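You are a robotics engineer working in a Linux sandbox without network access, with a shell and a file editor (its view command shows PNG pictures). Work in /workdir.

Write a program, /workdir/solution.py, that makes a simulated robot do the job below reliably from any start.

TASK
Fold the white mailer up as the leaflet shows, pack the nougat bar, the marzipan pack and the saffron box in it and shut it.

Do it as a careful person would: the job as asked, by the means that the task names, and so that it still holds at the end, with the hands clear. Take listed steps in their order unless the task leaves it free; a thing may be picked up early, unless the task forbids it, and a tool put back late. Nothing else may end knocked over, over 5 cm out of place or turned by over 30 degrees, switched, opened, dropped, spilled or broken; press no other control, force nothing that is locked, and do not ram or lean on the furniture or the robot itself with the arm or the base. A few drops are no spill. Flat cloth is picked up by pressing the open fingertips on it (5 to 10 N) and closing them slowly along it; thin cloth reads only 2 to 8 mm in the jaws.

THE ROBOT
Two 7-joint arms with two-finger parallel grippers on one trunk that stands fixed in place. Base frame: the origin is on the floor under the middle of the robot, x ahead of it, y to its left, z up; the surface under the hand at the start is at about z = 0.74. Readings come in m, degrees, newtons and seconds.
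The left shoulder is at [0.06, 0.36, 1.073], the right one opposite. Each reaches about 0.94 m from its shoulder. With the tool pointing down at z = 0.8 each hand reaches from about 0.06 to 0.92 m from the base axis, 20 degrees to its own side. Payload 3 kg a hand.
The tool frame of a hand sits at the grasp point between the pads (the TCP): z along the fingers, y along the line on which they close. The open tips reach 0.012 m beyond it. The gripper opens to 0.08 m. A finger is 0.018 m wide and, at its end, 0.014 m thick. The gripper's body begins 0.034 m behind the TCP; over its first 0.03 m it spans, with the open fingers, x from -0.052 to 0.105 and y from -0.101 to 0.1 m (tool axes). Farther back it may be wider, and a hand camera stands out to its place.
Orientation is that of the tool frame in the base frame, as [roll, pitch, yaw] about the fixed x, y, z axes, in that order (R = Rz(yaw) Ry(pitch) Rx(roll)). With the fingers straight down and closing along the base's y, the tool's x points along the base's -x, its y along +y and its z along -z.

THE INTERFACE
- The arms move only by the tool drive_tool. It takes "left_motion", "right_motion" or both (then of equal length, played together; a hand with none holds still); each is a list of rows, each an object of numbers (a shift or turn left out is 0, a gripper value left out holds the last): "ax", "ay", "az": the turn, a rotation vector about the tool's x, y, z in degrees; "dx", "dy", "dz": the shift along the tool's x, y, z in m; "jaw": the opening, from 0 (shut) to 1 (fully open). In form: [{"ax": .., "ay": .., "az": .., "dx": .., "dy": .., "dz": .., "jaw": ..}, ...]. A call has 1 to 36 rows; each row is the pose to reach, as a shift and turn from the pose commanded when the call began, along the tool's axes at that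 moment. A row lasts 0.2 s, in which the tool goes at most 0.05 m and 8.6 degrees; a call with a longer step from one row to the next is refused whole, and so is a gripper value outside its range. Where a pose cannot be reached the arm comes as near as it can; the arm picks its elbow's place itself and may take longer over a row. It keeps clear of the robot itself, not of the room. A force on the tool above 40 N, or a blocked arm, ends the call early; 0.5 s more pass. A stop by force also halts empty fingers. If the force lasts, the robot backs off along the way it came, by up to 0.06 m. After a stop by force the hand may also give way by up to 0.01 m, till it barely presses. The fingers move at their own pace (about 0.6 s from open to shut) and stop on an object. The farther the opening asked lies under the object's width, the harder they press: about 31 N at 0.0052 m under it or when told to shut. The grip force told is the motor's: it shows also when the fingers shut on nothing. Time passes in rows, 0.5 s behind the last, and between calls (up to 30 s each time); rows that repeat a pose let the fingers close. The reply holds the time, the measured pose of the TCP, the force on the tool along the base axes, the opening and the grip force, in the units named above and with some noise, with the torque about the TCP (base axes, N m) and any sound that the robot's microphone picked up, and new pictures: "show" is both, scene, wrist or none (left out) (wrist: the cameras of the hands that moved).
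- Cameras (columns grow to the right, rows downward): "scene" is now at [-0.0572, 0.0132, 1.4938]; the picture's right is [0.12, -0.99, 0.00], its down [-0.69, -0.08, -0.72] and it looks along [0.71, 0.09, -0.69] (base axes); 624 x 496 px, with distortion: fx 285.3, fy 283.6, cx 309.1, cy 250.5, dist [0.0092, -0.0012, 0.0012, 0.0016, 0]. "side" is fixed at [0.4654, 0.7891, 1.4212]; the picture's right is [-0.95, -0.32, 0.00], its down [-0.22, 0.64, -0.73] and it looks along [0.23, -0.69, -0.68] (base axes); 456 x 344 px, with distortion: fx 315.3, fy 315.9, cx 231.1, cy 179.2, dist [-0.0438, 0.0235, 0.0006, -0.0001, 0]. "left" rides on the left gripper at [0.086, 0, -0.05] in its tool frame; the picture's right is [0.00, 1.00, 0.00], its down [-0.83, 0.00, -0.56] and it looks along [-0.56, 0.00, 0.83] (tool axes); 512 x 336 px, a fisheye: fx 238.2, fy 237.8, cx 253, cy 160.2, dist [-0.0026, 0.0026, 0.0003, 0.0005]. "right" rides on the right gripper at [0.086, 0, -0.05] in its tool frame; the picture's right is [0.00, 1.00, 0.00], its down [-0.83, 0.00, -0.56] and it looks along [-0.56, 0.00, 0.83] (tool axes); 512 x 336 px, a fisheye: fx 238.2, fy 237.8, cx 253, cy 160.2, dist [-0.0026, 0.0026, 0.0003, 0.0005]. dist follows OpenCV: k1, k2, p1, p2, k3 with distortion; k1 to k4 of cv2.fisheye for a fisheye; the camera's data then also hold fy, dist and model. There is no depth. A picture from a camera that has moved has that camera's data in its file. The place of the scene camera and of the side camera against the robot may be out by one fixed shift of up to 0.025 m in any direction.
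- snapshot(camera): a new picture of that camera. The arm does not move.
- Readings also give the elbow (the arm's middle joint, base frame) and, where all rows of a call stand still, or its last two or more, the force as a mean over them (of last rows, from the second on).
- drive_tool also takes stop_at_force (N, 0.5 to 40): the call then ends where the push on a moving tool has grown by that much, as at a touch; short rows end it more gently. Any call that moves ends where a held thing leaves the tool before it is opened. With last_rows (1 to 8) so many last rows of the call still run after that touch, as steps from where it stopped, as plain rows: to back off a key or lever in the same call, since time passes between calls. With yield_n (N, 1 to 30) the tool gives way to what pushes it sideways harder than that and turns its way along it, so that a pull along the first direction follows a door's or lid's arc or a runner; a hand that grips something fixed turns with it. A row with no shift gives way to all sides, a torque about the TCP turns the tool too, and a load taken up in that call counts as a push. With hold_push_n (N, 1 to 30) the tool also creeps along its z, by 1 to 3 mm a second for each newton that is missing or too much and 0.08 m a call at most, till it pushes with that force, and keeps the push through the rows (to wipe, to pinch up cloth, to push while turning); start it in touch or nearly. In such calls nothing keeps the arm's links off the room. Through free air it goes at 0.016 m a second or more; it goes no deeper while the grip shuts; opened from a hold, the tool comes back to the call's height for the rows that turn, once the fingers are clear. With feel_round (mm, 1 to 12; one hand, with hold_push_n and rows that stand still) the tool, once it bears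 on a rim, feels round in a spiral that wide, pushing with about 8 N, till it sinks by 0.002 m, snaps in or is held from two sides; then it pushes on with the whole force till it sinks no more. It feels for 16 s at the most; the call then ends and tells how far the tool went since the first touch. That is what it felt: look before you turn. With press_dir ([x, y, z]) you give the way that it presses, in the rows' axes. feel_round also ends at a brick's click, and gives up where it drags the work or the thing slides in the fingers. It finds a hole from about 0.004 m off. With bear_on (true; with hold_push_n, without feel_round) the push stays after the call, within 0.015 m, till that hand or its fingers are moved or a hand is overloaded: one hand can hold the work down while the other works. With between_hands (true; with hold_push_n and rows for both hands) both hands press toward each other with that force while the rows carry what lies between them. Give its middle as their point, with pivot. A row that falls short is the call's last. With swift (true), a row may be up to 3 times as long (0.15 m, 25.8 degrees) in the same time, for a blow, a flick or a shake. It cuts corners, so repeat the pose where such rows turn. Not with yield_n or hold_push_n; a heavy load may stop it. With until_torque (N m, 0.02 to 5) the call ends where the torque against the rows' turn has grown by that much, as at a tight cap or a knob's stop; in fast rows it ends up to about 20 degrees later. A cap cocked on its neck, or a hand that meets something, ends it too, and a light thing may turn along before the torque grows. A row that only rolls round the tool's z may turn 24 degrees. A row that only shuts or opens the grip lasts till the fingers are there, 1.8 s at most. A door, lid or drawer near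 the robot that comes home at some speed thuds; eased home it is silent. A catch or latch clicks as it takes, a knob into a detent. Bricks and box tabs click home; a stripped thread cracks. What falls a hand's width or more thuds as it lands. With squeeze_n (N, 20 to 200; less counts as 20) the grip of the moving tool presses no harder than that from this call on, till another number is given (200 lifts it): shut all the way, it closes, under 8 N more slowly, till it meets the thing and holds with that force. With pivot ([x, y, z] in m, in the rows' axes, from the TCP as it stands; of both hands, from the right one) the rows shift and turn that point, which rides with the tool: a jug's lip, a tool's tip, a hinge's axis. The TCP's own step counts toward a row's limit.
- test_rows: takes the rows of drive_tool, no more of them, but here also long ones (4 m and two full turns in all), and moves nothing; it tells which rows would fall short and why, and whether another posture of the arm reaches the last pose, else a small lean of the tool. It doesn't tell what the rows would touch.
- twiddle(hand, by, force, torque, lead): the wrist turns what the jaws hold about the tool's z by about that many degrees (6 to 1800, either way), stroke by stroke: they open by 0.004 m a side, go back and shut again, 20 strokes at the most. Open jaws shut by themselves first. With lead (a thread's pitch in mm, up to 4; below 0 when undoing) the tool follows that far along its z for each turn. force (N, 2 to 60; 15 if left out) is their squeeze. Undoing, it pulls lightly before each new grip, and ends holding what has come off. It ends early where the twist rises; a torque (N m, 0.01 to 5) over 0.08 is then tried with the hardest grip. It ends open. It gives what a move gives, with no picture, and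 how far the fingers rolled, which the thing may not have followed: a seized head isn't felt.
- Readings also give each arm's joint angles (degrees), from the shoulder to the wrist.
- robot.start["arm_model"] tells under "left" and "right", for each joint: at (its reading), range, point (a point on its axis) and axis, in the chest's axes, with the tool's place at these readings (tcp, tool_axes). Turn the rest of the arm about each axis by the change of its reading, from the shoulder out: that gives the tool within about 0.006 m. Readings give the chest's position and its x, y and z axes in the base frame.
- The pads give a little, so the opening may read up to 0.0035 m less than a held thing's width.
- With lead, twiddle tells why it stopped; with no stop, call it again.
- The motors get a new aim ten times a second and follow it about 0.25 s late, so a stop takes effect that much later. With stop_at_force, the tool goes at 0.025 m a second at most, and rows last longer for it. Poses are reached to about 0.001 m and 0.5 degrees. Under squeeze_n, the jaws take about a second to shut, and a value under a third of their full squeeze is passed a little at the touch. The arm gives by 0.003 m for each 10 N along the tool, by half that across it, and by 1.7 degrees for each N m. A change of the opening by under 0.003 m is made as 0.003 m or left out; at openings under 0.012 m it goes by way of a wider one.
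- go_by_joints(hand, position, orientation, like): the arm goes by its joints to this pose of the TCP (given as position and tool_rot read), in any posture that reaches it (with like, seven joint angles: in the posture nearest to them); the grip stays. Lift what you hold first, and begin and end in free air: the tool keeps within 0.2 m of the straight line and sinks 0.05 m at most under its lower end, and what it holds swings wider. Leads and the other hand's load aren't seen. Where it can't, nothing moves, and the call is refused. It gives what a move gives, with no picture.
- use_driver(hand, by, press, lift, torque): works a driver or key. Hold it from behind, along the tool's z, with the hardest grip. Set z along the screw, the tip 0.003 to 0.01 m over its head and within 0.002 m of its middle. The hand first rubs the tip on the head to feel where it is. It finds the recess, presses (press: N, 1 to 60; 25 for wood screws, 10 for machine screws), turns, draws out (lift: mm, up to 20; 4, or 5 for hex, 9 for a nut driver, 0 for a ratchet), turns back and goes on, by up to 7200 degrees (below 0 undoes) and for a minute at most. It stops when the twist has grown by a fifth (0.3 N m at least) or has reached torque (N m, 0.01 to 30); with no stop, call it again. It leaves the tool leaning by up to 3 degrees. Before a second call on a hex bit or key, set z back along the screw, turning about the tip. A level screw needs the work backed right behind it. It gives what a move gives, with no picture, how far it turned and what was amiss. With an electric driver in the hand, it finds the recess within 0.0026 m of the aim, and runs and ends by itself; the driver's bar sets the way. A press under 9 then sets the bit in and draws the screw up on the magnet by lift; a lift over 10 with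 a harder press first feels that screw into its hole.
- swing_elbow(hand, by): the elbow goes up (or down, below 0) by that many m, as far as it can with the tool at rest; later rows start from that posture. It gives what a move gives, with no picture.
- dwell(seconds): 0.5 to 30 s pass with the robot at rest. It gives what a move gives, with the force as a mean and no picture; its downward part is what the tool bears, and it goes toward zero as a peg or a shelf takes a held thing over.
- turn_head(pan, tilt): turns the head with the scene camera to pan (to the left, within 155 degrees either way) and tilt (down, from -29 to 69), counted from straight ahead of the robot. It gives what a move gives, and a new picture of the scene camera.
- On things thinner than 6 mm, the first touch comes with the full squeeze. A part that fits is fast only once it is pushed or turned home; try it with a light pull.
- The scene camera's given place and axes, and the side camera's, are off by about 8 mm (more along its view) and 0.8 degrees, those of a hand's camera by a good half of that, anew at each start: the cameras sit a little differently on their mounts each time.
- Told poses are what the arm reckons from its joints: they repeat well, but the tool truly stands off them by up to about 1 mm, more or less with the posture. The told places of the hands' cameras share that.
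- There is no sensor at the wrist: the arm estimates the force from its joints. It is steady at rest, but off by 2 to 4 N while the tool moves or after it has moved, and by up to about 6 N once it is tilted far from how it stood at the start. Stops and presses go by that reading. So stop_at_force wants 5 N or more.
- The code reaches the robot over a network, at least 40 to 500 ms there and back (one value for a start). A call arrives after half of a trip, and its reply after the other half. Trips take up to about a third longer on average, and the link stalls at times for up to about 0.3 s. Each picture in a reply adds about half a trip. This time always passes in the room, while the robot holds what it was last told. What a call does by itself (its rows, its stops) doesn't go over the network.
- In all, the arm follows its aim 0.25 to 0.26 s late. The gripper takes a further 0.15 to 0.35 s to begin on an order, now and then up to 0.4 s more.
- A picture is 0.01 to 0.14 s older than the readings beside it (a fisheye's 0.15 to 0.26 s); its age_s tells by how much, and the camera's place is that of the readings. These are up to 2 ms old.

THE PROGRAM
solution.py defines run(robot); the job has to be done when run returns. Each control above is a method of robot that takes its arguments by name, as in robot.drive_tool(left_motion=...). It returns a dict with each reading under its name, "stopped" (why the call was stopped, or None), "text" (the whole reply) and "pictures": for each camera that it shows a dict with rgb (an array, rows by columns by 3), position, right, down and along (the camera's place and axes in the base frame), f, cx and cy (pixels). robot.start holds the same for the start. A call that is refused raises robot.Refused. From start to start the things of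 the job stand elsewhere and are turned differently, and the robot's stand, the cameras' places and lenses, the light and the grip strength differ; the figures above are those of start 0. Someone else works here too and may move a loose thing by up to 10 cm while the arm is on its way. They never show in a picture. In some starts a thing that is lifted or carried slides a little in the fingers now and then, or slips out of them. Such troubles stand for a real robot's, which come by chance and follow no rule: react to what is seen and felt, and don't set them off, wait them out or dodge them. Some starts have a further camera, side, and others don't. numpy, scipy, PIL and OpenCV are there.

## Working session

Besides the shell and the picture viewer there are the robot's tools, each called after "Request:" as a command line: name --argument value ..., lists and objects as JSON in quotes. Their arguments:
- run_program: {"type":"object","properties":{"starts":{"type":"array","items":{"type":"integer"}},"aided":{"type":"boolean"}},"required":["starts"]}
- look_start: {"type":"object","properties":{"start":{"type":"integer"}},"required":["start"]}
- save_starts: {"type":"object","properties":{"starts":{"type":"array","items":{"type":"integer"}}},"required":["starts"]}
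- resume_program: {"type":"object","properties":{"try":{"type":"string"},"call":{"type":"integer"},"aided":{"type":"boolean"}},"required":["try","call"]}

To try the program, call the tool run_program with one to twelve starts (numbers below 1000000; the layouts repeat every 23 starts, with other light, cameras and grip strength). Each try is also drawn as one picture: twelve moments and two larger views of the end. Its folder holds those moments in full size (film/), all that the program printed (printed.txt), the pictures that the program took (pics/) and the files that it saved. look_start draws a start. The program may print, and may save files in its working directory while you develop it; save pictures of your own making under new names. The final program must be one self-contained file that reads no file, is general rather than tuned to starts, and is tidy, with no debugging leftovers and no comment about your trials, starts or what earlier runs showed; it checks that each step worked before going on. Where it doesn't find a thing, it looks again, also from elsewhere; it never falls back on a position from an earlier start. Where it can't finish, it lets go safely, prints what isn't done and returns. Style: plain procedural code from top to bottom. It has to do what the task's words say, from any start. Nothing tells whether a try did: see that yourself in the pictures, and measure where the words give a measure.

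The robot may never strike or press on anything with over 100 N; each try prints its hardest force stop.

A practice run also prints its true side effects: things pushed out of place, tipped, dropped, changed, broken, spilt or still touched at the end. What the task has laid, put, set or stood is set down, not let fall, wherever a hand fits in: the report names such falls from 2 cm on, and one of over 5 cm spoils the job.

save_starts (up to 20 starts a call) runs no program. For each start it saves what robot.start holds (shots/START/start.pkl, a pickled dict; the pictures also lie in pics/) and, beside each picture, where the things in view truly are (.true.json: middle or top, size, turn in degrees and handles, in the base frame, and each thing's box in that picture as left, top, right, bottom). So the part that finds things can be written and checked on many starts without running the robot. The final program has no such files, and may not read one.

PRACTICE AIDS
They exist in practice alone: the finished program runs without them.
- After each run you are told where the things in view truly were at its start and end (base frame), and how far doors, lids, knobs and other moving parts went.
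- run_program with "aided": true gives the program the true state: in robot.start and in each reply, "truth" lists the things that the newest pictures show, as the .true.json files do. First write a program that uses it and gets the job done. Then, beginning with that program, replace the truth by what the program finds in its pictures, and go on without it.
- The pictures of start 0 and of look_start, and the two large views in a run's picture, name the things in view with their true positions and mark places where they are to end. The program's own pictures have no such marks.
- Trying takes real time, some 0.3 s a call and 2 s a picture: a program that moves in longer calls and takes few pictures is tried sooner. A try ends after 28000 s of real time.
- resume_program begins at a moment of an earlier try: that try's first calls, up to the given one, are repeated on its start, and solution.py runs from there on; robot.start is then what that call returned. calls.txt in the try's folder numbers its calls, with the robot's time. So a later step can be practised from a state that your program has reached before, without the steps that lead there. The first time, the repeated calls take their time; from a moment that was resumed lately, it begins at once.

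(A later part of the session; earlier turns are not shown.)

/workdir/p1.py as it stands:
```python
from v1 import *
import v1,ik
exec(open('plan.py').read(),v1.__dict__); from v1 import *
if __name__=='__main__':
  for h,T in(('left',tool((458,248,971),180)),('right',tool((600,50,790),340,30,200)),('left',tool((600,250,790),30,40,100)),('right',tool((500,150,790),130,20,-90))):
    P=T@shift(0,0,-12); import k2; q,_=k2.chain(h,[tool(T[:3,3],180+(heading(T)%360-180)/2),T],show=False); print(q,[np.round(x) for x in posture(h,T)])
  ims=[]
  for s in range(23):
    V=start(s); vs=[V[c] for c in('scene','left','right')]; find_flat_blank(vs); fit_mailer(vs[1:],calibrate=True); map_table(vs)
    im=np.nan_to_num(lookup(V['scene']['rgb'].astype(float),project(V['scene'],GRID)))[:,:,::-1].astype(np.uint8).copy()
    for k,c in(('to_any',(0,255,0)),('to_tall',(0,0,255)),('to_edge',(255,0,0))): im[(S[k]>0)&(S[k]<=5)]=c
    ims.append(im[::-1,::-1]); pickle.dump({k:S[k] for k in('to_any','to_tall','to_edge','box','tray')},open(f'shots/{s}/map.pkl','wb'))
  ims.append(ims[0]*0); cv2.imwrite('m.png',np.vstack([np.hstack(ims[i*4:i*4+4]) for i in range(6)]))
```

```bash
cd /workdir && cat see.py plan.py dev.py
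```

```text
# ---------------------------------------------------------------- pictures

def picture(camera, data=None):
    """A hand camera's pose, lens and colours. tint holds log(R/G) and log(G/B), counted from the table's wood."""
    data = data or S['robot'].snapshot(camera=camera)['pictures'][camera]
    pose = shift(np.array(data['position']) * 1000)
    pose[:3, :3] = np.array([data['right'], data['down'], data['along']]).T
    logs = np.log(cv2.GaussianBlur(data['rgb'].astype(np.float32), (0, 0), 0.8) + 6)
    rows, columns = np.indices(logs.shape[:2])
    across, down = np.abs(columns - data['cx']), rows - data['cy']
    own_hand = (down > 125 - across ** 2 / 1100) | (down > 52) & (across < 60 + opening(camera) * 1.2 + (down - 52) * 0.6)
    logs[own_hand | (np.hypot(across, down) > 245)] = np.nan
    view = dict(data, camera=camera, pose=pose, tint=logs[..., :2] - logs[..., 1:],
                other_hand=measured('left' if camera == 'right' else 'right'))
    if camera not in S['wood']:
        tints = sample(view, 'tint', GRID[50:140, 70:270]).reshape(-1, 2)
        S['wood'][camera] = np.median(tints[np.abs(tints.sum(1) - 0.75) < 0.25], axis=0)
    view['tint'] -= S['wood'][camera]
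    view['card'] = np.clip(-view['tint'].sum(2) / 0.5, -0.1, 1)
    return view


def lens_pose(view, mounts=None):
    return view['pose'] @ (mounts or S['mounts']).get(view['camera'], np.eye(4))


def project(view, points, mounts=None):
    x, y, z = np.moveaxis(apply(inv(lens_pose(view, mounts)), points), -1, 0)
    k, off = view['dist'], np.hypot(x, y) + 1e-9
    r = np.arctan2(off, z)
    r = r * (1 + k[0] * r ** 2 + k[1] * r ** 4 + k[2] * r ** 6 + k[3] * r ** 8)
    return np.stack([view['cx'] + view['f'] * r * x / off, view['cy'] + view['fy'] * r * y / off], -1)


def lookup(image, pixels):
    if image.ndim == 3:
        return np.stack([lookup(image[..., k], pixels) for k in range(image.shape[2])], -1)
    return ndimage.map_coordinates(image, [pixels[..., 1], pixels[..., 0]], order=1, cval=np.nan)


def sample(view, layer, points):
    return lookup(view[layer], project(view, points))


def colour_seen(views, points, tint, within):
    """In how many of the views the points have that colour."""
    return sum(np.linalg.norm(sample(view, 'tint', points) - tint, axis=-1) < within for view in views)


def best_match(evidence, outlines, yaws, cell, rim):
    """Score, cell and yaw at which the outlines best cover high evidence and are ringed by low."""
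    half = int((np.linalg.norm(np.vstack(outlines), axis=1).max() + rim) / cell) + 2
    best = (-np.inf,)
    for yaw in yaws:
        inside = np.zeros((2 * half + 1,) * 2, np.uint8)
        for outline in outlines:
            corners = np.array(outline) @ turn(Z, yaw)[:2, :2].T / cell + half
            cv2.fillPoly(inside, [np.round(corners[:, ::-1] * 16).astype(np.int32)], 1, shift=4)
        ring = (cv2.distanceTransform(1 - inside, cv2.DIST_L2, 3) * cell <= rim) & (inside == 0)
        scores = cv2.filter2D(evidence.astype(np.float32), -1, inside / inside.sum() - ring / ring.sum(),
                              borderType=cv2.BORDER_CONSTANT)
        index = np.unravel_index(scores.argmax(), scores.shape)
        best = max(best, (scores[index], index, yaw))
    return best


# ---------------------------------------------------------------- finding the mailer

def panel_map():
    """The number of the panel at each mm of the flat blank, from (-300, -300) on."""
    labels = np.full((600, 600), -1, np.int16)
    for k, panel in enumerate(PANELS.values()):
        cv2.fillPoly(labels, [np.round((np.array(panel[3])[:, ::-1] + 300) * 16).astype(np.int32)], k, shift=4)
    return labels


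def edge_table():
    """Points along all outlines: panel number, place, outward direction, and whether the edge is a cut."""
    table = []
    for k, (name, (_, _, _, outline)) in enumerate(PANELS.items()):
        hinges = [PANELS[other] for other in PANELS if name in (other, PANELS[other][0])]
        corners = np.array(outline, float)
        for a, b in zip(corners, np.roll(corners, -1, 0)):
            length = np.linalg.norm(b - a)
            out = np.array([b[1] - a[1], a[0] - b[0]]) / length
            cut = not any(abs(out @ axis[:2]) < 1e-6 and abs(out @ (a - hinge)) < 0.1 for _, hinge, axis, _ in hinges)
            table += [(k, *(a + (b - a) * t / length), *out, cut) for t in np.arange(4, length - 3, 6)]
    table = np.array(table)
    return table[:, 0].astype(int), table[:, 1:3], table[:, 3:5], table[:, 5] > 0


GLARE = 0.4  # pixels by which bright card spreads in a picture
FOLD_BULGE = 0.8
FIRM = (0, 90)  # a crease that is set to just one of these angles is taken as known
PANEL_MAP = panel_map()
EDGE_PANEL, EDGE_PLACE, EDGE_OUT, EDGE_CUT = edge_table()


def stacked_frames(box, angles):
    return np.array(list(panel_frames(box, angles).values()))


def on_edges(frames, chosen, face, out=0.0):
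    """Where the chosen edge points are, on the given faces and so far outside their outlines."""
    flat = np.c_[EDGE_PLACE[chosen] + out * EDGE_OUT[chosen], face, np.ones(len(chosen))]
    return np.einsum('nij,nj->ni', frames[EDGE_PANEL[chosen], :3], flat)


def meets_card(frames, eye, points, reach):
    """Whether the rays from the eye through the points meet a panel, within reach times their length."""
    met = np.zeros(len(points), bool)
    for k, back in enumerate(inv(frames)):
        start = apply(back, eye)
        rays = apply(back, points) - start
        t = (CARD / 2 - start[2]) / (rays[:, 2] + 1e-9)
        i, j = np.clip(start[:2] + t[:, None] * rays[:, :2] + 300.5, 0, 599).astype(int).T
        met |= (PANEL_MAP[i, j] == k) & (t > 0) & (t < reach)
    return met


HAND_BALLS = np.array([(0, -25, -25, 25), (0, 25, -25, 25), (0, -68, -75, 45), (0, 0, -75, 50), (0, 68, -75, 45),
                       (85, 0, -65, 35), (0, 0, -150, 60), (0, 0, -230, 65)])


def meets_hand(pose, eye, points):
    """Whether the rays from the eye through the points meet the hand that is at this pose."""
    balls = apply(pose, HAND_BALLS[:, :3]) - eye
    along = np.maximum(unit(points - eye) @ balls.T, 0)
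    return ((balls ** 2).sum(1) - along ** 2 < HAND_BALLS[:, 3] ** 2).any(1)


def on_table(layer, eye, points):
    """A map's values where the rays from the eye through the points meet the table."""
    drop = np.maximum(eye[2] - points[..., 2:], 1)
    ground = eye + (points - eye) * (eye[2] - TABLE) / drop
    return lookup(S[layer], (ground - GRID[0, 0])[..., 1::-1] / CELL)


def visible_edges(view, frames):
    """The edge points at which this view should show card against wood or against a brown cut face."""
    eye = lens_pose(view)[:3, 3]
    chosen = np.arange(len(EDGE_PANEL))
    sight = (inv(frames) @ np.r_[eye, 1])[EDGE_PANEL, :3] - np.c_[EDGE_PLACE, np.full(len(chosen), CARD / 2)]
    face = CARD * np.where(EDGE_CUT, sight[:, 2] > 0, 0.5)
    places = [on_edges(frames, chosen, face, out) for out in (-3, 0, 3)]
    pixels = [project(view, points) for points in places]
    cut_width = EDGE_CUT * (sight[:, :2] * EDGE_OUT).sum(1) / (sight ** 2).sum(1) * CARD * view['f']
    good = ((np.linalg.norm(pixels[1] - pixels[0], axis=1) > 0.6) & np.isfinite(lookup(view['card'], pixels[1]))
            & (np.abs(sight[:, 2]) > 0.15 * np.linalg.norm(sight, axis=1)) & ~meets_hand(view['other_hand'], eye, places[1])
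            & ~meets_card(frames, eye, places[0], 0.995) & ~meets_card(frames, eye, places[2], 0.995)
            & ((cut_width > 2) | ~meets_card(frames, eye, places[2], np.inf) & (on_table('to_bare', eye, places[2]) > 0)))
    return chosen[good], face[good]


def edge_steps(view, frames, span):
    """Near each visible edge point, where the card ends in the picture and how clearly."""
    chosen, face = visible_edges(view, frames)
    points = on_edges(frames, chosen, face)
    outward = on_edges(frames, chosen, face, 1) - points
    along = np.cross(outward, frames[EDGE_PANEL[chosen], :3, 2])
    pixels = project(view, points)
    normal = (project(view, points + along) - pixels)[:, ::-1] * (1, -1)
    normal *= (np.sign((normal * (project(view, points + outward) - pixels)).sum(1)) / np.linalg.norm(normal, axis=1))[:, None]
    offsets = np.arange(-span - 2, span + 2.1, 0.5)
    profile = lookup(view['card'], pixels[:, None] + offsets[:, None] * normal[:, None])
    drop = np.nan_to_num(sum(profile[:, k:k - 8] - profile[:, 8 - k:len(offsets) - k] for k in (0, 1, 2)) / 3)
    peak = (drop * (1 - 0.4 * (offsets[4:-4] / span) ** 2)).argmax(1)
    weights = np.maximum(drop - 0.6 * drop[np.arange(len(peak)), peak, None], 0)
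    weights *= np.abs(np.arange(drop.shape[1]) - peak[:, None]) <= 4
    found = (weights @ offsets[4:-4]) / (weights.sum(1) + 1e-9)
    found -= GLARE + ~EDGE_CUT[chosen] * FOLD_BULGE * view['f'] / np.linalg.norm(points - lens_pose(view)[:3, 3], axis=1)
    return chosen, face, normal, pixels + found[:, None] * normal, drop[np.arange(len(peak)), peak] > 0.14


def fit_mailer(views, calibrate=False):
    """Fit the box's pose and its creases (and the cameras' mounts) to the edges. Gives the share that fits."""
    box, angles = S['box'], dict(S['angles'])
    spread = [30, 30, 0.3, 0.3, 0.3, 15] + [0.01 if calibrate else 1.2 if angles[name] in FIRM else 6 for name in PANELS]
    spread = np.array(spread + [5, 5, 5, 0.6, 0.6, 0.6] * 2 * calibrate)

    def model(values):
        mounts = {hand: from_rotvec(v[3:], v[:3]) for hand, v in zip(HANDS.values(), values[6 + len(PANELS):].reshape(-1, 6))}
        return (box @ from_rotvec(values[3:6], values[:3]),
                {name: angles[name] + change for name, change in zip(PANELS, values[6:])}, mounts or S['mounts'])

    def misses(values):
        pose, folds, mounts = model(values)
        frames = stacked_frames(pose, folds)
        return np.concatenate([((project(view, on_edges(frames, chosen, face), mounts) - found) * normal).sum(1)
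                               for view, (chosen, face, normal, found, _) in zip(views, steps)])

    values = np.zeros(len(spread))
    for span in (14, 10, 7, 5, 4, 3, 3):
        frames = stacked_frames(S['box'], S['angles'])
        steps = [edge_steps(view, frames, span) for view in views]
        clear = np.concatenate([step[4] for step in steps])
        miss = misses(values)
        slopes = np.array([(misses(values + 0.01 * nudge) - miss) / 0.01 for nudge in np.eye(len(values))]).T
        change = np.zeros(len(values))
        for _ in range(6):
            weights = 0.2 * clear / (1 + ((miss + slopes @ change) / (span / 4)) ** 2) ** 2
            stiffness = slopes.T * weights @ slopes + np.diag(spread ** -2.0)
            change = -np.linalg.solve(stiffness, slopes.T @ (weights * miss) + values / spread ** 2)
        values += change
        S['box'], S['angles'], S['mounts'] = model(values)
    fits = clear & (np.abs(misses(values)) < 2)
    panels = EDGE_PANEL[np.concatenate([step[0] for step in steps])]
    S['shown'] = {name: (fits[panels == k].sum(), (panels == k).sum()) for k, name in enumerate(PANELS)}
    S['doubt'] = np.sqrt(np.diag(inv(stiffness)))
    return fits.sum() / max(len(fits), 60)


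def find_flat_blank(views):
    wood = colour_seen(views, GRID, (0, 0), 0.11) > 0
    evidence = np.where(wood, -1, colour_seen(views, GRID, (-0.2, -0.33), 0.13) > 0)
    score, index, yaw = best_match(evidence, [panel[3] for panel in PANELS.values()], range(-180, 180, 3), CELL, 25)
    S['box'] = level(GRID[index], yaw)
    return score


def contrast(view, frames, gap, changes=np.eye(4)[None]):
    """For each change of place, how much more like card it looks just inside the edges than just outside."""
    chosen, face = visible_edges(view, frames)
    keep = slice(None, None, 1 + len(changes) * len(chosen) // 600000)
    inside, outside = [sample(view, 'card', (on_edges(frames, chosen[keep], face[keep], out) @ changes[:, :3, :3].swapaxes(1, 2)
                                             + changes[:, None, :3, 3])) for out in (-gap, gap)]
    return np.nan_to_num(np.minimum(inside - outside, 0.45) - 0.15 - 3 * np.maximum(0.25 - inside, 0)).sum(1) * keep.step


def search_place(views, reach, turns):
    """Move the model to the best place within reach."""
    steps = np.arange(-reach, reach + 1, 10 if reach > 50 else 4)
    changes = S['box'] @ np.array([shift(u, v) @ turn(Z, yaw) for u in steps for v in steps
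                                   for yaw in range(-turns, turns + 1, 3)]) @ inv(S['box'])
    frames = stacked_frames(S['box'], S['angles'])
    scores = sum(contrast(view, frames, steps[1] - steps[0], changes) for view in views)
    offsets = np.linalg.norm(changes[:, :3] @ S['box'][:, 3] - S['box'][:3, 3], axis=1)
    S['box'] = changes[np.argmax(scores * (1 - 0.2 * offsets / reach))] @ S['box']


def search_crease(views, name, low, high):
    angles = np.arange(low + 0.5, high + 1, 3)
    scores = [sum(contrast(view, stacked_frames(S['box'], S['angles'] | {name: angle}), 4)[0] for view in views)
              for angle in angles]
    S['angles'][name] = float(angles[np.argmax(scores - np.abs(angles - S['angles'][name]) / 30)])


def look(*hands, ranges=None):
    """Update the model from the hands' cameras; ranges gives the creases whose angles are in doubt."""
    views = [picture(hand) for hand in hands]
    box, angles, ranges = S['box'], S['angles'], ranges or {}
    held = any(1.2 < opening(hand) < 12 for hand in HANDS.values())
    best = (0.5, box, angles)
    for reach, turns, handicap in ((4, 0, 0), (24, 6, 0.05), (120, 30, 0.15))[:3 - held]:
        S['box'], S['angles'] = box, dict(angles)
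        search_place(views, reach, turns)
        if ranges:
            fit_mailer(views)
            S['angles'] = angles | {name: S['angles'][name] for name in angles if name in ranges or name == 'floor'}
        for name, (low, high) in ranges.items():
            search_crease(views, name, low, high)
        share = fit_mailer(views) - handicap
        if share > best[0]:
            firm = {name: angle for name, angle in angles.items() if angle in FIRM and name not in ranges}
            best = (share, level(S['box'][:2, 3], heading(S['box'])), S['angles'] | firm)
        if share > 0.78:
            break
    share, S['box'], S['angles'] = best
    return share > 0.5

# ---------------------------------------------------------------- room to work

def distance_map(blocked):
    """Distance from each cell to the blocked ones; below 0 inside them."""
    return CELL * (ndimage.distance_transform_edt(~blocked) - ndimage.distance_transform_edt(blocked))


def largest(mask):
    labels, _ = ndimage.label(ndimage.binary_opening(mask, iterations=2))
    return labels == np.bincount(labels[labels > 0], minlength=2)[1:].argmax() + 1


def map_table(views):
    """Sort the table into free wood, the low tray, and everything else, which counts as tall."""
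    i, j = np.moveaxis(np.clip(apply(inv(S['box']), GRID)[..., :2] + 300, 0, 599).astype(int), -1, 0)
    blank = ndimage.binary_dilation(PANEL_MAP[i, j] >= 0, iterations=3)
    votes = colour_seen(views, GRID, (0, 0), 0.11)
    sure = largest((votes > 0.7 * colour_seen(views, GRID, (0, 0), np.inf)) | blank)
    rows, columns = [np.flatnonzero(count > 0.35 * count.max()) for count in (sure.sum(1), sure.sum(0))]
    wood = (votes > 0) & largest((votes > 0) | blank)
    top = np.zeros_like(wood)
    top[rows[0]:, columns[0]:columns[-1] + 1] = True
    green = top & ~wood & (colour_seen(views, GRID, TRAY, 0.07) > 0)
    tray = np.zeros(wood.shape, np.uint8)
    patch = np.argwhere(largest(ndimage.binary_closing(green, iterations=3)))
    if len(patch):
        cv2.fillConvexPoly(tray, cv2.boxPoints(cv2.minAreaRect(patch[:, ::-1])).round().astype(np.int32), 1)
    other = top & ~wood & ~blank & ~ndimage.binary_dilation(tray, iterations=3)
    tall = ndimage.binary_opening(other, iterations=3)
    S['to_tall'], S['to_any'], S['to_edge'] = distance_map(tall), distance_map(tall | (tray > 0)), distance_map(~top)
    S['to_bare'], S['tray'] = np.minimum(S['to_any'], S['to_edge']), GRID[tray > 0]


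def least(name, places, points):
    """For each place of the box, the least value of a distance map under its points."""
    points = np.unique(np.round(np.reshape(points, (-1, 3))[:, :2] / 8) * 8, axis=0)
    cells = (places[:, :2, :2] @ points.T + places[:, :2, 3:] - GRID[0, 0, :2, None]) / CELL + 0.5
    i, j = [np.clip(cells[:, k].astype(int), 0, GRID.shape[k] - 1) for k in (0, 1)]
    return S[name][i, j].min(1, initial=999)


def lack(value, wanted, scale):
    return (np.maximum(wanted - value, 0) / scale) ** 2


def posture(hand, poses):
    """With the elbow up: points along the arm, the wrist's distance from the shoulder, and its three joints."""
    shoulder, axis = SHOULDERS[hand], poses[..., :3, 2]
    hub = poses[..., :3, 3] - 222 * axis
    wrist = hub
    for _ in range(4):
        span = np.linalg.norm(wrist - shoulder, axis=-1, keepdims=True)
        line = (wrist - shoulder) / span
        across = unit(np.cross(Z, line))
        droop = np.degrees(np.arccos(np.clip((span ** 2 + 392.8 ** 2 - 326.6 ** 2) / (2 * span * 392.8), -1, 1))) + 12.1
        forearm = cos(droop) * line + sin(droop) * np.cross(across, line)
        hinge = unit(np.cross(forearm, axis))
        wrist = hub - 88 * np.cross(axis, hinge)
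    twist = np.arctan2((np.cross(across, hinge) * forearm).sum(-1), (across * hinge).sum(-1))
    roll = np.arctan2((poses[..., :3, 0] * hinge).sum(-1), (poses[..., :3, 1] * hinge).sum(-1))
    bend = np.arccos((forearm * axis).sum(-1))
    roll = np.degrees(roll) * -np.sign(shoulder[1])
    points = np.stack([wrist, hub, hub + 100 * axis] + [wrist - back * forearm for back in (70, 140, 210)], -2)
    return points, span[..., 0], np.degrees(twist), np.degrees(bend), (roll + 225) % 360 - 225


def strain(hand, poses):
    """0 for poses that the arm reaches at ease; about 1 where it gets tight."""
    points, span, twist, bend, roll = posture(hand, poses)
    wrist = points[..., 0, :]
    far_shoulder = np.linalg.norm(wrist - SHOULDERS[hand] * (1, -1, 1), axis=-1)
    return (lack(-span, -670, 35) + lack(-span, -700, 3) + lack(span, 350, 30) + lack(-np.abs(twist), -95, 20) + lack(bend, 25, 10)
            + lack(-bend, -150, 15) + lack(-np.abs(roll + 45), -145, 20) + lack(wrist[..., 0], 250, 30)
            + lack(far_shoulder, 320, 30))


def arm_gaps(places, scene):
    """For each place of the box, how near the arms come to each other."""
    left, right = [posture(hand, places[:, None] @ np.array(scene[hand]))[0] for hand in HANDS.values()]
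    return np.linalg.norm(left[:, :, None, :, None] - right[:, None, :, None], axis=-1).min((1, 2, 3, 4))


HAND_POINTS = np.array([(0, y, 0) for y in (-40, 0, 40)] + [(105, 0, -46), (105, 0, -85)]
                       + [(x, y, z) for x in (-31, 31) for y in (-100, -50, 0, 50, 100) for z in (-46, -112)]
                       + [(60 * cos(a), 60 * sin(a), z) for a in range(0, 360, 45) for z in (-170, -260)])


def shape(angles, pose=np.eye(4)):
    chosen = np.arange(len(EDGE_PANEL))
    return on_edges(stacked_frames(pose, angles), chosen, np.full(len(chosen), CARD / 2))


def trouble_at(places, scenes, card, resting, proven=None):
    """How bad each place of the box is for the card's points and the hands' poses; resting points need the table.

    A scene holds poses that the hands take at the same time. Only the strain beyond that at a proven place counts.
    """
    points = np.vstack([card] + [apply(T, HAND_POINTS) for scene in scenes for poses in scene.values() for T in poses])
    low = least('to_any', places, points[points[:, 2] < 34])
    high = np.min([least('to_tall', places, points[(points[:, 2] > z) & (points[:, 2] < z + 100)]) + 0.2 * max(z, 0)
                   for z in (-10, 90, 190)], axis=0)
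    cost = (lack(low, 25, 15) + lack(low, 10, 3) + lack(high, 40, 20) + lack(high, 15, 4)
            + lack(least('to_edge', places, [(u, v, 0) for u, v in resting]), 20, 8))
    for scene in scenes:
        for hand, poses in scene.items():
            borne = 0 if proven is None else strain(hand, proven @ np.array(poses))
            cost += np.maximum(strain(hand, places[:, None] @ np.array(poses)) - borne, 0).max(1)
        if len(scene) == 2:
            gaps = arm_gaps(places, scene)
            cost += lack(gaps, 175, 20) + lack(gaps, 150, 4)
    return cost


def best_place(liked, yaws, *needs, reach=180):
    """The place nearest to the liked one (x, y, yaw) that meets the needs."""
    steps = np.arange(-reach, reach + 1, 12)
    changes = np.array([(x, y, yaw - liked[2]) for x in steps for y in steps for yaw in yaws])
    places = np.array([level((0, 0), yaw) for yaw in yaws] * len(steps) ** 2)
    places[:, :2, 3] = changes[:, :2] + liked[:2]
    proven = level(liked, liked[2]) if len(yaws) > 1 else None
    cost = np.concatenate([trouble_at(part, *needs, proven) for part in np.array_split(places, len(yaws))])
    return places[np.argmin(cost + ((changes / (90, 120, 30)) ** 2).sum(1))]

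# ---------------------------------------------------------------- development aids
import pickle,builtins,traceback,inspect,time
np.set_printoptions(precision=1,suppress=True,linewidth=200)
CREASES=[n for n in PANELS if n!='floor']
TN={'white mailer':'floor','front wall':'front','back wall':'back','lid':'lid','tuck flap':'flap'}
for sd,w in HANDS.items():
    for a,b in(('front ear','front ear'),('back ear','back ear'),('outer wall','outer'),('wall top','top'),('inner wall','inner'),('lid wing','wing')): TN[w+' '+a]=(b,sd)
MID={'floor':(0,0),'front':(0,-89.8),'back':(0,90.2),'lid':(0,178.4),'flap':(0,263),'front ear':(120,-88.6),'back ear':(120,88.6),'outer':(132,0),'top':(168.9,0),'inner':(205.2,0),'wing':(111.9,178.2)}
def ab(n): return {'front':'FW','back':'BW','lid':'L','flap':'TF','floor':'B'}[n] if isinstance(n,str) else 'lr'[n[1]>0]+''.join(w[0] for w in n[0].split()).upper()
D=dict(calls=0,things={},tangles={n:0. for n in CREASES},tfloor=None,fresh=[],help=False,verbose=(),n=0)
I=lambda v:np.round(v).astype(int)
def truth(cams=''):
    for c in cams.split(): S['robot'].snapshot(camera=c)
    seen={}
    for t in D['fresh']:
        n=t['name'].replace('white mailer ','')
        if n in TN: seen[TN[n]]=t
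        else: D['things'][n]=t
    A=D['tangles']
    for n,t in seen.items():
        if n!='floor': A[n]=t['now']
    ok=lambda n:n=='floor' or (n in seen and ok(PANELS[n][0]))
    F=panel_frames(np.eye(4),A); P=[];Q=[]
    for n,t in seen.items():
        if ok(n):
            m=MID[n] if isinstance(n,str) else (MID[n[0]][0]*n[1],MID[n[0]][1])
            P.append(apply(F[n],(m[0],m[1],1.5))); Q.append(np.array(t['centre'])*1000)
    D['tok']=len(P)>=3
    if len(P)>=3:
        P,Q=np.array(P),np.array(Q); R=Rotation.align_vectors(Q-Q.mean(0),P-P.mean(0))[0].as_matrix()
        T=np.eye(4); T[:3,:3]=R; T[:3,3]=Q.mean(0)-R@P.mean(0); D['tfloor']=T
    D['seen']=seen
    return D['tfloor'],dict(A)
def flat(T): return level(T[:3,3],heading(T))
def log(*a):
    with open('log.txt','a') as f: builtins.print(D['calls'],*a,file=f)
def hands(): return ' '.join('%s%s F%s w%.0f'%(h[0],I((inv(S['box'])@measured(h))[:3,3]),I(S['box'][:3,:3].T@S['reply'][h+'_ft_force']),opening(h)) for h in HANDS.values())
def st(tag,cams='scene'):
    T,A=truth(cams); E=inv(S['box'])@T
    log(tag,hands(),'box',I(E[:3,3]),I(rotvec(E)),'|',' '.join('%s=%.0f'%(ab(n),A[n]) for n in CREASES if n in D['seen'] and abs(A[n])>1.5 and not (n not in('front','lid','flap',('wing',1),('wing',-1)) and abs(A[n]-90)<3)),
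        *['%s%s'%(n[:3],I(p)) for n in GOODS if any(t['name']==n for t in D['fresh']) for p in [apply(inv(flat(T)),np.array(D['things'][n]['centre'])*1000)] if abs(p[0])<90 and abs(p[1])<70 and D.get('goods',tag=='end')])
class Counter:
    def __init__(s,r): s.r=r; s.start=r.start; s.Refused=r.Refused
    def __getattr__(s,n):
        f=getattr(s.r,n)
        def g(*a,**k):
            D['calls']+=1; r=f(*a,**k)
            if n!='snapshot': D['fresh']=[]
            else: D['fresh']+=r.get('truth') or []
            if n!='snapshot':
                who=[f.function for f in inspect.stack(0)[1:8] if f.function not in('move','work','g','both','dmove')]
                S['reply']=r; extra=[l[:150] for l in r['text'].split('\n') if l.startswith('heard') or 'out of reach' in l]+[I(np.array(r[h+'_elbow'])*1000) for h in HANDS.values() if D.get('elbows')]
                with open('moves.txt','a') as o: builtins.print(D['calls'],'/'.join(who[:2]),hands() if 'box' in S else '',*[I(r[h+'_joint angles']) for h in HANDS.values()],r['stopped'] or '',*extra,file=o)
            return r
        return g
_move=move
def dmove(*a,**k):
    if D.get('split') and any(f.function in D['verbose'] for f in inspect.stack(0)[1:6]):
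        P={h:p if isinstance(p,list) else [p] for h,p in a[0].items()}
        for i in range(max(map(len,P.values()))):
            r=_move({h:p[min(i,len(p)-1)] for h,p in P.items()},*a[1:],**k); st('  .','scene right left')
            if r: break
        return r
    r=_move(*a,**k)
    if any(f.function in D['verbose'] for f in inspect.stack(0)[1:6]): st('  .','scene right')
    return r
move=dmove
_picture=picture
def picture(camera,data=None):
    v=_picture(camera,data); D.setdefault('views',[]).append(dict(camera=camera,data={k:v[k] for k in('position','right','down','along','f','fy','cx','cy','dist','model') if k in v},png=cv2.imencode('.png',v['rgb'])[1],opening=opening(camera) if camera in HANDS.values() else 0)); return v
def dump(tag,**k):
    D['n']+=1; pickle.dump(dict(views=D['views'],wood=S['wood'],mounts=S['mounts'],tfloor=D['tfloor'],tangles=dict(D['tangles']),seen=list(D['seen']),things=dict(D['things']),hands={h:(measured(h),opening(h)) for h in HANDS.values()},**k),open('look_%02d_%s.pkl'%(D['n'],tag),'wb')); D['views']=[]
_look=look
def look(*hs,ranges=None):
    D['views']=[]; box,angles=S['box'],dict(S['angles']); who=[f.function for f in inspect.stack(0)[1:4] if f.function!='locate'][0]
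    t=time.process_time(); ok=_look(*hs,ranges=ranges); t=time.process_time()-t
    if not D['fresh']: log('look',who,ok,I((inv(box)@S['box'])[:2,3])); return ok
    T,A=truth('scene'); dump(who,box=box,angles=angles,ranges=ranges); rock=-rotvec(inv(flat(T))@T)[0]; L=flat(T@crease('floor',-max(rock,0))); E=inv(L)@S['box']; P=inv(L)@box
    fit=sum(a for a,b in S['shown'].values()),sum(b for a,b in S['shown'].values())
    log(who,'ok' if ok else 'FAIL','%d/%d'%fit,'was',I(P[:2,3]),'%.0f'%heading(P),'err',E[:2,3],'%.1f'%heading(E),('tilt %s est %.0f'%(I(rotvec(inv(flat(T))@T)[:2]),S['angles']['floor']) if T[2,2]<0.9998 or abs(S['angles']['floor'])>1.5 else ''),'' if D['tok'] else 'STALE',
        ' '.join('%s=%.0f%s'%(ab(n),A[n],'(%+.0f)'%(S['angles'][n]-A[n]) if abs(S['angles'][n]-A[n])>2.5 else '') for n in CREASES if n in D['seen'] and (abs(S['angles'][n]-A[n])>2.5 or n in (ranges or{}) or (n in('front','lid') and abs(A[n])>2))),'t%.1f'%t if t>3 else '')
    if D['help'] and D['tok'] and (not ok or np.linalg.norm(E[:2,3])>4 or abs(heading(E))>2.5 or any(abs(S['angles'][n]-A[n])>8 for n in ranges or{} if n in D['seen'])):
        log('   HELPED'); S['box']=L; S['angles']=dict(S['angles'])|{'floor':rock*(rock>1.5)}|{n:A[n] for n in D['seen'] if n!='floor' and (angles[n] or n in (ranges or{}))}; return True
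    return ok
_find=find_good
def find_good(view,name,near,reach):
    T=_find(view,name,near,reach)
    if D['fresh']:
        truth(); t=D['things'].get(name); D['views']=D['views'][-1:]; dump(name[:4],name=name,near=near,reach=reach)
        if t: G=level(np.array(t['centre'])*1000,t['yaw']); log('good',name,'%.2f'%S['score'],I(np.array(t['centre'])*1000),None if T is None else ((inv(G)@T)[:2,3],round((heading(T)-t['yaw']+90)%180-90)))
    return T
_slide=slide
def slide(hand,goal): log('slide',I(goal[:2,3]),round(heading(goal))); _slide(hand,goal)
_plan=plan_scoop
def plan_scoop(): r=_plan(); log('plan',*r[:3],-r[3][:3,2]); return r
_map=map_table
def map_table(views):
    _map(views)
    if D['fresh']:
        T,A=truth(); dump('survey',box=S['box']); E=inv(flat(T))@S['box']; log('survey',I(T[:2,3]),round(heading(T)),'err',E[:2,3],'%.1f'%heading(E),*[np.r_[M[:3,3],rotvec(M)] for M in S['mounts'].values()])
_tf,_tw,_aw=tuck_flap,tuck_wings,astride_wing
def fault(n):
    if n=='flap' and D.get('off'): return
    if D.get('faults',[0])[:1]==[n]: D['faults'].pop(0); log('FAULT',n); return True
def tuck_flap(side,held): return False if fault('flap') else _tf(side,held)
def tuck_wings(): D['off']=-13 if fault('wings') else 0; return _tw()
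def astride_wing(*a): return shift(D.get('off',0))@_aw(*a)
def mark(name): pickle.dump(dict(S={k:v for k,v in S.items() if k not in('robot','reply')},D={k:v for k,v in D.items() if k in('calls','things','tangles','tfloor','n')}),open('mark_%s.pkl'%name,'wb'))
def play(robot,first=None,last=None,**options):
    D.update(options); ST=[f for f,_ in STEPS]; names=[f.__name__ for f in ST]
    if first:
        import zlib; M=pickle.loads(zlib.decompress(SAVED)); S['clicks']=0; S.update(M['S']); D.update(M['D']); S.update(robot=Counter(robot),reply=robot.start)
    else: setup(Counter(robot))
    try:
        for f in ST[names.index(first) if first else 0:names.index(last)+1 if last else None]:
            if f is not ST[0]: mark(f.__name__)
            f()
        log('END')
    except (Trouble,robot.Refused) as e: log('TROUBLE in',f.__name__,str(e)[:300])
    except Exception: log('BUG',traceback.format_exc()[-900:])
    if robot.start.get('truth'): st('end','scene left right')
```

```bash
cd /workdir && cat mv lq; sed -n '1,200p' runs/115_start54/log.txt | cut -c1-200 | tail -45; awk '$1>=225 && $1<=318' runs/115_start54/moves.txt | sed -E 's/\[[^]]*\] \[[^]]*\] *$//' | cut -c1-190
```

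```text
#!/bin/bash
# mv RUN N : last N moves, terse
tail -${2:-8} runs/$1*/moves.txt | sed -E 's/\[ *-?[0-9]+( +-?[0-9]+){6}\]//g; s/ +/ /g' | cut -c1-${3:-230}
#!/bin/bash
# terse log: hides good looks
for r in "$@"; do for d in /workdir/runs/$r*; do echo "== ${d##*/}"; python3 - "$d/log.txt" <<'P'
import sys,re
for l in open(sys.argv[1]):
    m=re.search(r' ok (\d+)/(\d+) was \[ *(-?\d+) +(-?\d+)\] (-?\d+) err \[ *(-?[\d.]+) +(-?[\d.]+) *\] (-?[\d.]+)',l)
    if m:
        g=list(map(float,m.groups())); off=[abs(int(x)) for x in re.findall(r'\(([+-]\d+)\)',l)]
        if g[0]>0.6*g[1] and max(abs(g[2]),abs(g[3]))<(20 if 'fold_front' in l else 9) and max(abs(g[5]),abs(g[6]))<4.5 and abs(g[7])<2 and max(off+[0])<(30 if 'ears_in' in l else 10): continue
    m=re.search(r'good .*array\(\[ *(-?[\d.]+) *, *(-?[\d.]+) *\]\), (-?\d+)',l)
    if m and max(abs(float(x)) for x in m.groups())<5: continue
    print(l.rstrip()[:210])
P
done; done
89 ears_in ok 134/165 was [-1  0] -0 err [0.2 0.3] -0.2   FW=90 lFE=83 lBE=61(+23) 
90 slide [553 126] -5
94 prebend_left ok 123/126 was [0 0] -1 err [-0.2 -0.3] -0.1   FW=89 lBE=61(+24) 
99 take_flap ok 152/169 was [0 0] 0 err [ 2.  -0.8] 0.1   FW=89 BW=49(-3) L=-35(+6) 
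127 close_left_side ok 52/57 was [-2 -1] 0 err [3.4 2.1] 0.1   FW=88 L=-13 
133 fold_flap ok 43/48 was [5 2] -0 err [-3.3  4.4] -1.4   FW=88 L=-55 
134 slide [580 234] 100
141 fold_right_ears ok 75/82 was [-3  6] -1 err [-1.   1.2] 0.4   FW=88 L=-55 
144 slide [580 234] 100
148 fold_right_ears ok 93/98 was [-1  0] -0 err [1.3 0.3] 0.1   FW=88 L=-55 
155 ears_in ok 109/131 was [1 1] 0 err [1.  0.8] -0.0   FW=88 rFE=87(-5) rBE=88 
179 slide [558 136] -90
187 pack_goods ok 79/80 was [0 3] -0 err [-0.2 -0.1] -0.1   FW=89 L=-55 
191 good marzipan pack 0.65 [648 -98 755] (array([2. , 1.5]), 0)
193 good marzipan pack 0.78 [648 -98 755] (array([0.5, 0.5]), -1)
203 good marzipan pack 0.65 [648 -97 755] (array([-2.,  2.]), 1)
205 good marzipan pack 0.81 [648 -97 755] (array([ 0.5, -0.5]), 0)
215 lay_in ok 92/106 was [-1 -4] -5 err [-0.1 -0.2] 0.3   FW=89 L=-55 
223 lay_in ok 78/78 was [ 0 -1] 0 err [-1.8  0.5] -0.1   FW=89 L=-55 
225 good saffron box 0.59 [ 650 -183  754] (array([0., 1.]), 5)
227 good saffron box 0.76 [ 650 -183  754] (array([ 0.5, -0. ]), -1)
237 lay_in ok 121/144 was [-2  0] -0 err [-0.8  0.1] 0.1   FW=89 L=-55 
244 lay_in ok 78/78 was [-1  0] -0 err [ 0.8 -0.8] -0.1   FW=89 L=-55 
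246 good nougat bar 0.76 [647 -13 754] (array([0., 1.]), -1)
248 good nougat bar 0.82 [647 -13 754] (array([ 1., -0.]), 0)
254 good nougat bar 0.75 [647 -12 754] (array([0., 1.]), 0)
256 good nougat bar 0.79 [647 -12 754] (array([ 1. , -0.5]), 0)
262 good nougat bar 0.75 [647 -12 754] (array([0., 1.]), 0)
264 good nougat bar 0.78 [647 -12 754] (array([-0. , -0.5]), 0)
270 good nougat bar 0.77 [647 -12 754] (array([0., 1.]), 0)
272 good nougat bar 0.80 [647 -12 754] (array([-0., -0.]), -1)
278 good nougat bar 0.79 [647 -12 754] (array([0., 1.]), 0)
280 good nougat bar 0.79 [647 -12 754] (array([ 1., -1.]), 0)
290 good nougat bar 0.79 [586 -35 759] (array([ 1.2, -3. ]), 0)
292 good nougat bar 0.78 [586 -35 759] (array([ 1.1, -0.1]), 2)
300 lay_in ok 115/147 was [37 16] 5 err [0.2 3.2] 1.8   FW=89 L=-62(+6) rW=-25(+25) 
304 lay_in ok 81/114 was [0 3] 2 err [ 0.3 -0.7] -0.1   FW=89 L=-62(+5) 
311 lay_in ok 81/81 was [ 0 -1] -0 err [-1.3  0.6] 0.1   FW=89 L=-62(+5) 
315 pinch_wings ok 181/208 was [-1  1] 0 err [-1.   0.7] -0.3   L=-62 rW=-25(+25) 
325 fold_wings ok 98/103 was [1 1] 2 err [-0.5 -2.4] -0.2   TF=47(+4) lT=94(-4) lI=86(+4) 
338 tuck_wings ok 71/119 was [ 0 -4] -0 err [-4.2 -0.5] -0.1   lT=94(-4) lI=86(+4) 
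349 tuck_flap ok 63/64 was [0 2] 0 err [-0.2 -0.9] 0.0   FW=90 L=43 
362 shut_lid ok 97/97 was [ 0 -3] -1 err [0.7 0. ] -0.4   FW=89 L=91 lT=94(-4) lI=86(+4) 
362 END
365 end l[-90 -12 215] F[-2  0  1] w0 r[505  -9 279] F[ 0 -3  0] w40 box [-1  0  0] [0 0 0] | FW=89 L=91 TF=89 lT=94 lI=86 lW=89 mar[-33   2  12] saf[42 -7 11] nou[ 2  4 29]
226 swing/pick l[-299    4  270] F[-1 -1  1] w24 r[327  58 110] F[-1  0  0] w60 
228 swing/pick l[-299    4  270] F[-1 -1  1] w24 r[326  62  34] F[ 2 -1  0] w60 
229 pick/pack l[-299    4  270] F[-1 -1  1] w24 r[327  63  10] F[2 0 2] w60 
230 grip/pick l[-299    4  270] F[-1 -2  1] w24 r[327  63  10] F[2 0 2] w40 
231 pick/pack l[-299    4  270] F[-1 -1  1] w24 r[327  63  40] F[-1 -2  0] w40 
232 swing/carry_round_lid l[-299    4  270] F[-1 -1  1] w24 r[327  63 100] F[-1  0 -2] w40 
233 swing/carry_round_lid l[-299    4  270] F[-1 -1  1] w24 r[230  10 100] F[0 0 0] w40 
234 swing/lay_in l[-299    4  270] F[-1 -1  1] w24 r[ 38 -10 101] F[0 1 0] w40 
238 lay_in/pack l[-300    6  270] F[-2 -1  1] w24 r[39 -9 85] F[1 0 0] w40 
239 lay_in/pack l[-300    6  270] F[-2 -1  0] w24 r[ 38 -10  19] F[1 0 0] w40 
240 lay_in/pack l[-300    6  270] F[-2 -1  0] w24 r[39 -3 19] F[2 0 0] w40 
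241 grip/lay_in l[-300    6  270] F[-2 -1  0] w24 r[39 -4 19] F[2 0 0] w49 
242 lay_in/pack l[-300    6  270] F[-2 -1  0] w24 r[  1 -45 160] F[1 3 0] w49 
245 swing/search_good l[-301    6  270] F[-1 -1  0] w24 r[242  19 219] F[ 0  0 -2] w49 
247 swing/pick l[-302    6  270] F[-1 -2  0] w24 r[156  98 109] F[2 2 0] w63 
249 swing/pick l[-302    6  270] F[-1 -2  0] w24 r[152  80  47] F[ 0  3 20] w63 
250 pick/pack l[-302    6  270] F[-2 -2  1] w24 r[151  80  49] F[ 1 -1  6] w63 [ 38 -10 -46 134  -9  53 -52] [33 44 -2 95  6 39 25] stopped in row 1 (right hand): the force on the tool chang
251 lift_off/pick l[-302    6  270] F[-1 -2  1] w24 r[152  80  50] F[-1  0  4] w63 
252 lift_off/pick l[-301    6  270] F[-1 -1  1] w24 r[151  80 148] F[ 0  1 -2] w63 
253 swing/search_good l[-301    6  270] F[-1 -1  1] w24 r[241  18 220] F[0 1 1] w63 
255 swing/pick l[-302    6  270] F[-1 -1  1] w24 r[155  99 110] F[-1  0  0] w63 
257 swing/pick l[-302    6  270] F[-1 -1  1] w24 r[153  78  45] F[ 1  3 17] w63 
258 pick/pack l[-302    6  270] F[-1 -1  1] w24 r[152  78  44] F[2 0 5] w63 [ 38 -10 -46 134  -9  53 -52] [32 45 -1 94  4 39 26] stopped in row 1 (right hand): the force on the tool changed 
259 lift_off/pick l[-302    6  270] F[-1  0  1] w24 r[152  78  45] F[1 0 2] w63 
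260 lift_off/pick l[-302    6  270] F[-1  0  1] w24 r[152  78 145] F[ 1  0 -1] w63 
261 swing/search_good l[-302    6  270] F[-1 -1  1] w24 r[240  19 220] F[ 0  0 -1] w63 
263 swing/pick l[-302    6  270] F[-1 -1  1] w24 r[154  98 109] F[ 1 -3  1] w63 
265 swing/pick l[-302    6  270] F[-2 -1  2] w24 r[155  74  35] F[-1  1  3] w63 
266 pick/pack l[-302    6  270] F[-2 -1  2] w24 r[155  74  31] F[ 1 -1  3] w63 [ 38 -10 -46 134  -9  53 -52] [32 46 -1 94  2 39 28] stopped in row 1 (right hand): the force on the tool chang
267 lift_off/pick l[-302    6  270] F[-2 -1  2] w24 r[155  74  32] F[0 0 1] w63 
268 lift_off/pick l[-302    6  270] F[-1 -1  1] w24 r[155  74 131] F[ 0  1 -2] w63 
269 swing/search_good l[-302    6  270] F[-1 -1  2] w24 r[240  19 221] F[0 0 1] w63 
271 swing/pick l[-302    6  270] F[-2 -1  2] w24 r[155 100 110] F[2 0 0] w63 
273 swing/pick l[-302    6  270] F[-1 -1  2] w24 r[154  74  35] F[ 1 -1  1] w63 
274 pick/pack l[-302    6  270] F[-1 -1  1] w24 r[155  74  19] F[-1  0  0] w63 [ 38 -10 -46 134  -9  53 -52] [31 48 -1 94  1 39 30] stopped in row 1 (right hand): the force on the tool chang
275 lift_off/pick l[-302    6  270] F[-2 -1  1] w24 r[155  74  21] F[ 0 -1  0] w63 
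276 lift_off/pick l[-302    6  270] F[-1 -1  1] w24 r[155  73 121] F[1 0 2] w63 
277 swing/search_good l[-302    6  270] F[-1 -1  1] w24 r[240  18 219] F[0 0 0] w63 
279 swing/pick l[-302    6  270] F[-1 -1  1] w24 r[154  99 110] F[1 0 0] w63 
281 swing/pick l[-302    6  270] F[-1 -1  1] w24 r[155  75  35] F[ 0 -1  1] w63 
282 pick/pack l[-302    6  270] F[-1 -1  1] w24 r[156  75  11] F[1 0 3] w63 
283 grip/pick l[-302    6  270] F[-1 -1  1] w24 r[156  75  11] F[3 1 3] w44 
284 pick/pack l[-302    6  270] F[-1 -1  0] w24 r[156  74  39] F[ 0 -1 -2] w43 
285 swing/carry_round_lid l[-301    6  270] F[ 0 -1  1] w24 r[230  74  99] F[ 1  0 -2] w43 
286 swing/carry_round_lid l[-302    6  270] F[ 0 -1  1] w24 r[230  10 100] F[ 1 -1 -1] w43 
287 swing/lay_in l[-302    6  270] F[ 0 -1  1] w24 r[149   6  99] F[ 0 -1 -2] w34 [ 38 -10 -46 134  -9  53 -52] [ 27  30   7 110  -5  39   2] stopped in row 8 (right hand): the held thing le
288 swing/lay_in l[-302    6  270] F[ 0 -1  0] w24 r[  0   1 100] F[ 0 -1  1] w0 
289 swing/search_good l[-302    6  270] F[ 0 -2  1] w24 r[240  18 220] F[ 1  0 -1] w0 
291 swing/pick l[-302    6  270] F[ 0 -2  1] w24 r[163  35 110] F[ 2 -1  1] w63 
293 swing/pick l[-302    6  270] F[ 0 -2  1] w24 r[172  12  34] F[ 0 -1  0] w63 
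294 pick/pack l[-302    6  270] F[ 0 -2  1] w24 r[171  12  12] F[ 2 -2  3] w63 
295 grip/pick l[-302    6  270] F[ 0 -2  1] w24 r[171  12  12] F[-1 -2  4] w44 
296 pick/pack l[-302    6  270] F[-1 -1  1] w24 r[172  11  40] F[1 0 0] w44 
297 swing/lay_in l[-302    6  270] F[ 0 -2  1] w24 r[  0   1 101] F[-1  0 -1] w44 
301 swing/lay_in l[-265    2  270] F[ 0 -2  1] w24 r[  0   1 100] F[ 1 -2  1] w44 
305 lay_in/pack l[-265   -3  270] F[-1 -2  1] w24 r[  1   1 102] F[1 0 0] w44 
306 lay_in/pack l[-265   -3  270] F[-1 -2  1] w24 r[ 0  0 36] F[-1 -1 -2] w44 
307 lay_in/pack l[-265   -3  270] F[-1 -2  1] w24 r[ 0  7 36] F[ 2 -2 -2] w44 
308 grip/lay_in l[-265   -3  270] F[-1 -2  1] w24 r[ 0  7 36] F[ 2 -1  0] w52 
309 lay_in/pack l[-265   -3  270] F[-1 -3  1] w24 r[  0 -45 160] F[-1 -2 -1] w52 
312 swing/pinch_wings l[-168  133  213] F[ 1 -1  0] w80 r[170 134 212] F[0 0 1] w80 
316 pinch_wings/fold_wings l[-115   90  115] F[ 1 -1  0] w80 r[114  89 115] F[-1  1  1] w80 
317 grip_both/pinch_wings l[-115   90  116] F[-2  0  2] w3 r[114  89 117] F[-1  0  6] w3 
318 fold_wings/play l[-115   83  121] F[1 1 4] w3 r[113  77 126] F[-5  4  5] w3 
```

```bash
cd /workdir && cat t4.py p2.py m2.py; ls runs | tail -30; ls runs/115_start54 | head -80
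```

```text
from p2 import *
ims=[]
for k in sys.argv[1:]:
    S.update(pickle.load(open('maps/%s.pkl'%k,'rb'))); LOG.clear(); S['angles']=FULL; T=last_place(); _,needs,liked=LOG[0]; scenes,card,resting=needs
    im=np.full(GRID.shape[:2]+(3,),200,np.uint8); im[S['to_any']<0]=(0,160,0); im[S['to_tall']<0]=(0,0,160); im[S['to_edge']<0]=90
    im=cv2.resize(im,None,fx=3,fy=3,interpolation=0)
    pts=np.vstack([card]+[apply(H,HAND_POINTS) for sc in scenes for ps in sc.values() for H in ps])
    for p,w in zip(pts,apply(T,pts)):
        if p[2]<290: c=((w[:2]-GRID[0,0,:2])/CELL*3).astype(int); cv2.circle(im,(c[1],c[0]),1,(0,0,0) if p[2]<90 else (255,0,0) if p[2]<190 else (0,200,255),-1)
    ims.append(im[::-1,::-1][100:,150:-150]); print(k,T[:2,3],round(heading(T)),why(T,*needs))
cv2.imwrite('m.png',np.hstack(ims))
from p1 import *
import v1
for f in('steps.py','close.py'): exec(open(f).read(),v1.__dict__)
from v1 import *
old=v1.best_place; LOG=[]
def bp(liked,yaws,*needs,**k):
    T=old(liked,yaws,*needs,**k); LOG.append((T,needs,liked)); return T
v1.best_place=bp
def why(T,scenes,card,resting):
    P=T[None]; pts=np.vstack([card]+[apply(H,HAND_POINTS) for sc in scenes for ps in sc.values() for H in ps]); o=[]
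    for n,v,w in(('any',least('to_any',P,pts[pts[:,2]<36])[0],20),('tall',least('to_tall',P,pts[pts[:,2]<290])[0],32),('edge',least('to_edge',P,[(u,v,0) for u,v in resting])[0],12)):
        if v<w: o.append('%s%.0f'%(n,v))
    for i,sc in enumerate(scenes):
      for h,ps in sc.items():
        s=strain(h,T@np.array(ps)); k=s.argmax()
        if s[k]>0.6:
            w,sp,tw,be,ro=posture(h,T@ps[k]); w=w[0]; o.append('%s%d.%d:%.1f(sp%.0f tw%.0f be%.0f ro%.0f x%.0f f%.0f)'%(h[0],i,k,s[k],sp,tw,be,ro,w[0],np.linalg.norm(w-SHOULDERS[h]*(1,-1,1))))
      if len(sc)==2:
        l,r=[posture(h,T@np.array(sc[h]))[0].reshape(-1,3) for h in HANDS.values()]; g=np.linalg.norm(l[:,None]-r,axis=2).min()
        if g<175: o.append('gap%d:%.0f'%(i,g))
    return ' '.join(o)
HALF=dict.fromkeys(PANELS,0)|dict(front=88,back=89,lid=-55,flap=52)|{(n,-1):90 for n in('front ear','back ear','outer','top','inner')}
FULL=HALF|{(n,1):90 for n in('front ear','back ear','outer','top','inner')}
def plans():
    LOG.clear(); first_place(); second_place(); third_place(); S['angles']=HALF; fourth_place(); S['angles']=FULL; last_place(); return list(LOG)
if __name__=='__main__':
  S.update(pickle.load(open('maps/%s.pkl'%(sys.argv[1] if sys.argv[1:] else 2),'rb'))); t=time.time()
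  for T,needs,liked in plans():
    print(liked,'nominal:',why(level(liked,liked[2]),*needs),'| chosen',T[:2,3],round(heading(T)),why(T,*needs))
  print(time.time()-t)
# m2.py RUN... : redo survey maps from saved pictures
from m1 import *
from v2 import load
import os
ims=[]
for r in sys.argv[1:]:
    for f in sorted(glob.glob('runs/%s*/look_01_survey.pkl'%r)):
        P,V=load(f); S['box']=P['box']; map_table(V); n=int(f.split('start')[1].split('/')[0]); os.makedirs('maps',exist_ok=True)
        pickle.dump({k:S[k] for k in('box','to_tall','to_any','to_edge','tray')},open('maps/%d.pkl'%(n%23),'wb'))
        im=draw_map().copy(); cv2.putText(im,'%d/%d'%(n,n%23),(2,175),0,0.4,(255,255,0)); ims.append(im)
ims+=[0*ims[0]]*(-len(ims)%5*(len(ims)>5)); cv2.imwrite('m.png',np.vstack([np.hstack(ims[k:k+5]) for k in range(0,len(ims),5)]))
104_start29
104_start33
104_start34
105_start38
105_start41
105_start56
105_start60
106_start60
107_start41
107_start42
107_start43
107_start44
107_start45
108_start41
109_start41
110_start48
110_start64
111_start48
111_start49
111_start51
112_start49
112_start51
112_start52
112_start53
113_start52
114_start52
115_start49
115_start54
115_start55
115_start57
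calls.txt
film
film.png
log.txt
look_01_survey.pkl
look_02_take_blank.pkl
look_03_fold_front.pkl
look_04_fold_front.pkl
look_05_fold_front.pkl
look_06_fold_back.pkl
look_07_fold_left_ears.pkl
look_08_ears_in.pkl
look_09_prebend_left.pkl
look_10_take_flap.pkl
look_11_close_left_side.pkl
look_12_fold_flap.pkl
look_13_fold_right_ears.pkl
look_14_fold_right_ears.pkl
look_15_ears_in.pkl
look_16_pack_goods.pkl
look_17_marz.pkl
look_18_marz.pkl
look_19_marz.pkl
look_20_marz.pkl
look_21_lay_in.pkl
look_22_lay_in.pkl
look_23_saff.pkl
look_24_saff.pkl
look_25_lay_in.pkl
look_26_lay_in.pkl
look_27_noug.pkl
look_28_noug.pkl
look_29_noug.pkl
look_30_noug.pkl
look_31_noug.pkl
look_32_noug.pkl
look_33_noug.pkl
look_34_noug.pkl
look_35_noug.pkl
look_36_noug.pkl
look_37_noug.pkl
look_38_noug.pkl
look_39_lay_in.pkl
look_40_lay_in.pkl
look_41_lay_in.pkl
look_42_pinch_wings.pkl
look_43_fold_wings.pkl
look_44_tuck_wings.pkl
look_45_tuck_flap.pkl
look_46_shut_lid.pkl
mark_close_left_side.pkl
mark_close_right_side.pkl
mark_crush_flap.pkl
mark_fold_back.pkl
mark_fold_front.pkl
mark_fold_left_ears.pkl
mark_fold_right_ears.pkl
mark_fold_wings.pkl
mark_pack_goods.pkl
mark_shut_lid.pkl
mark_take_blank.pkl
moves.txt
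pics
printed.txt
solution.py
```

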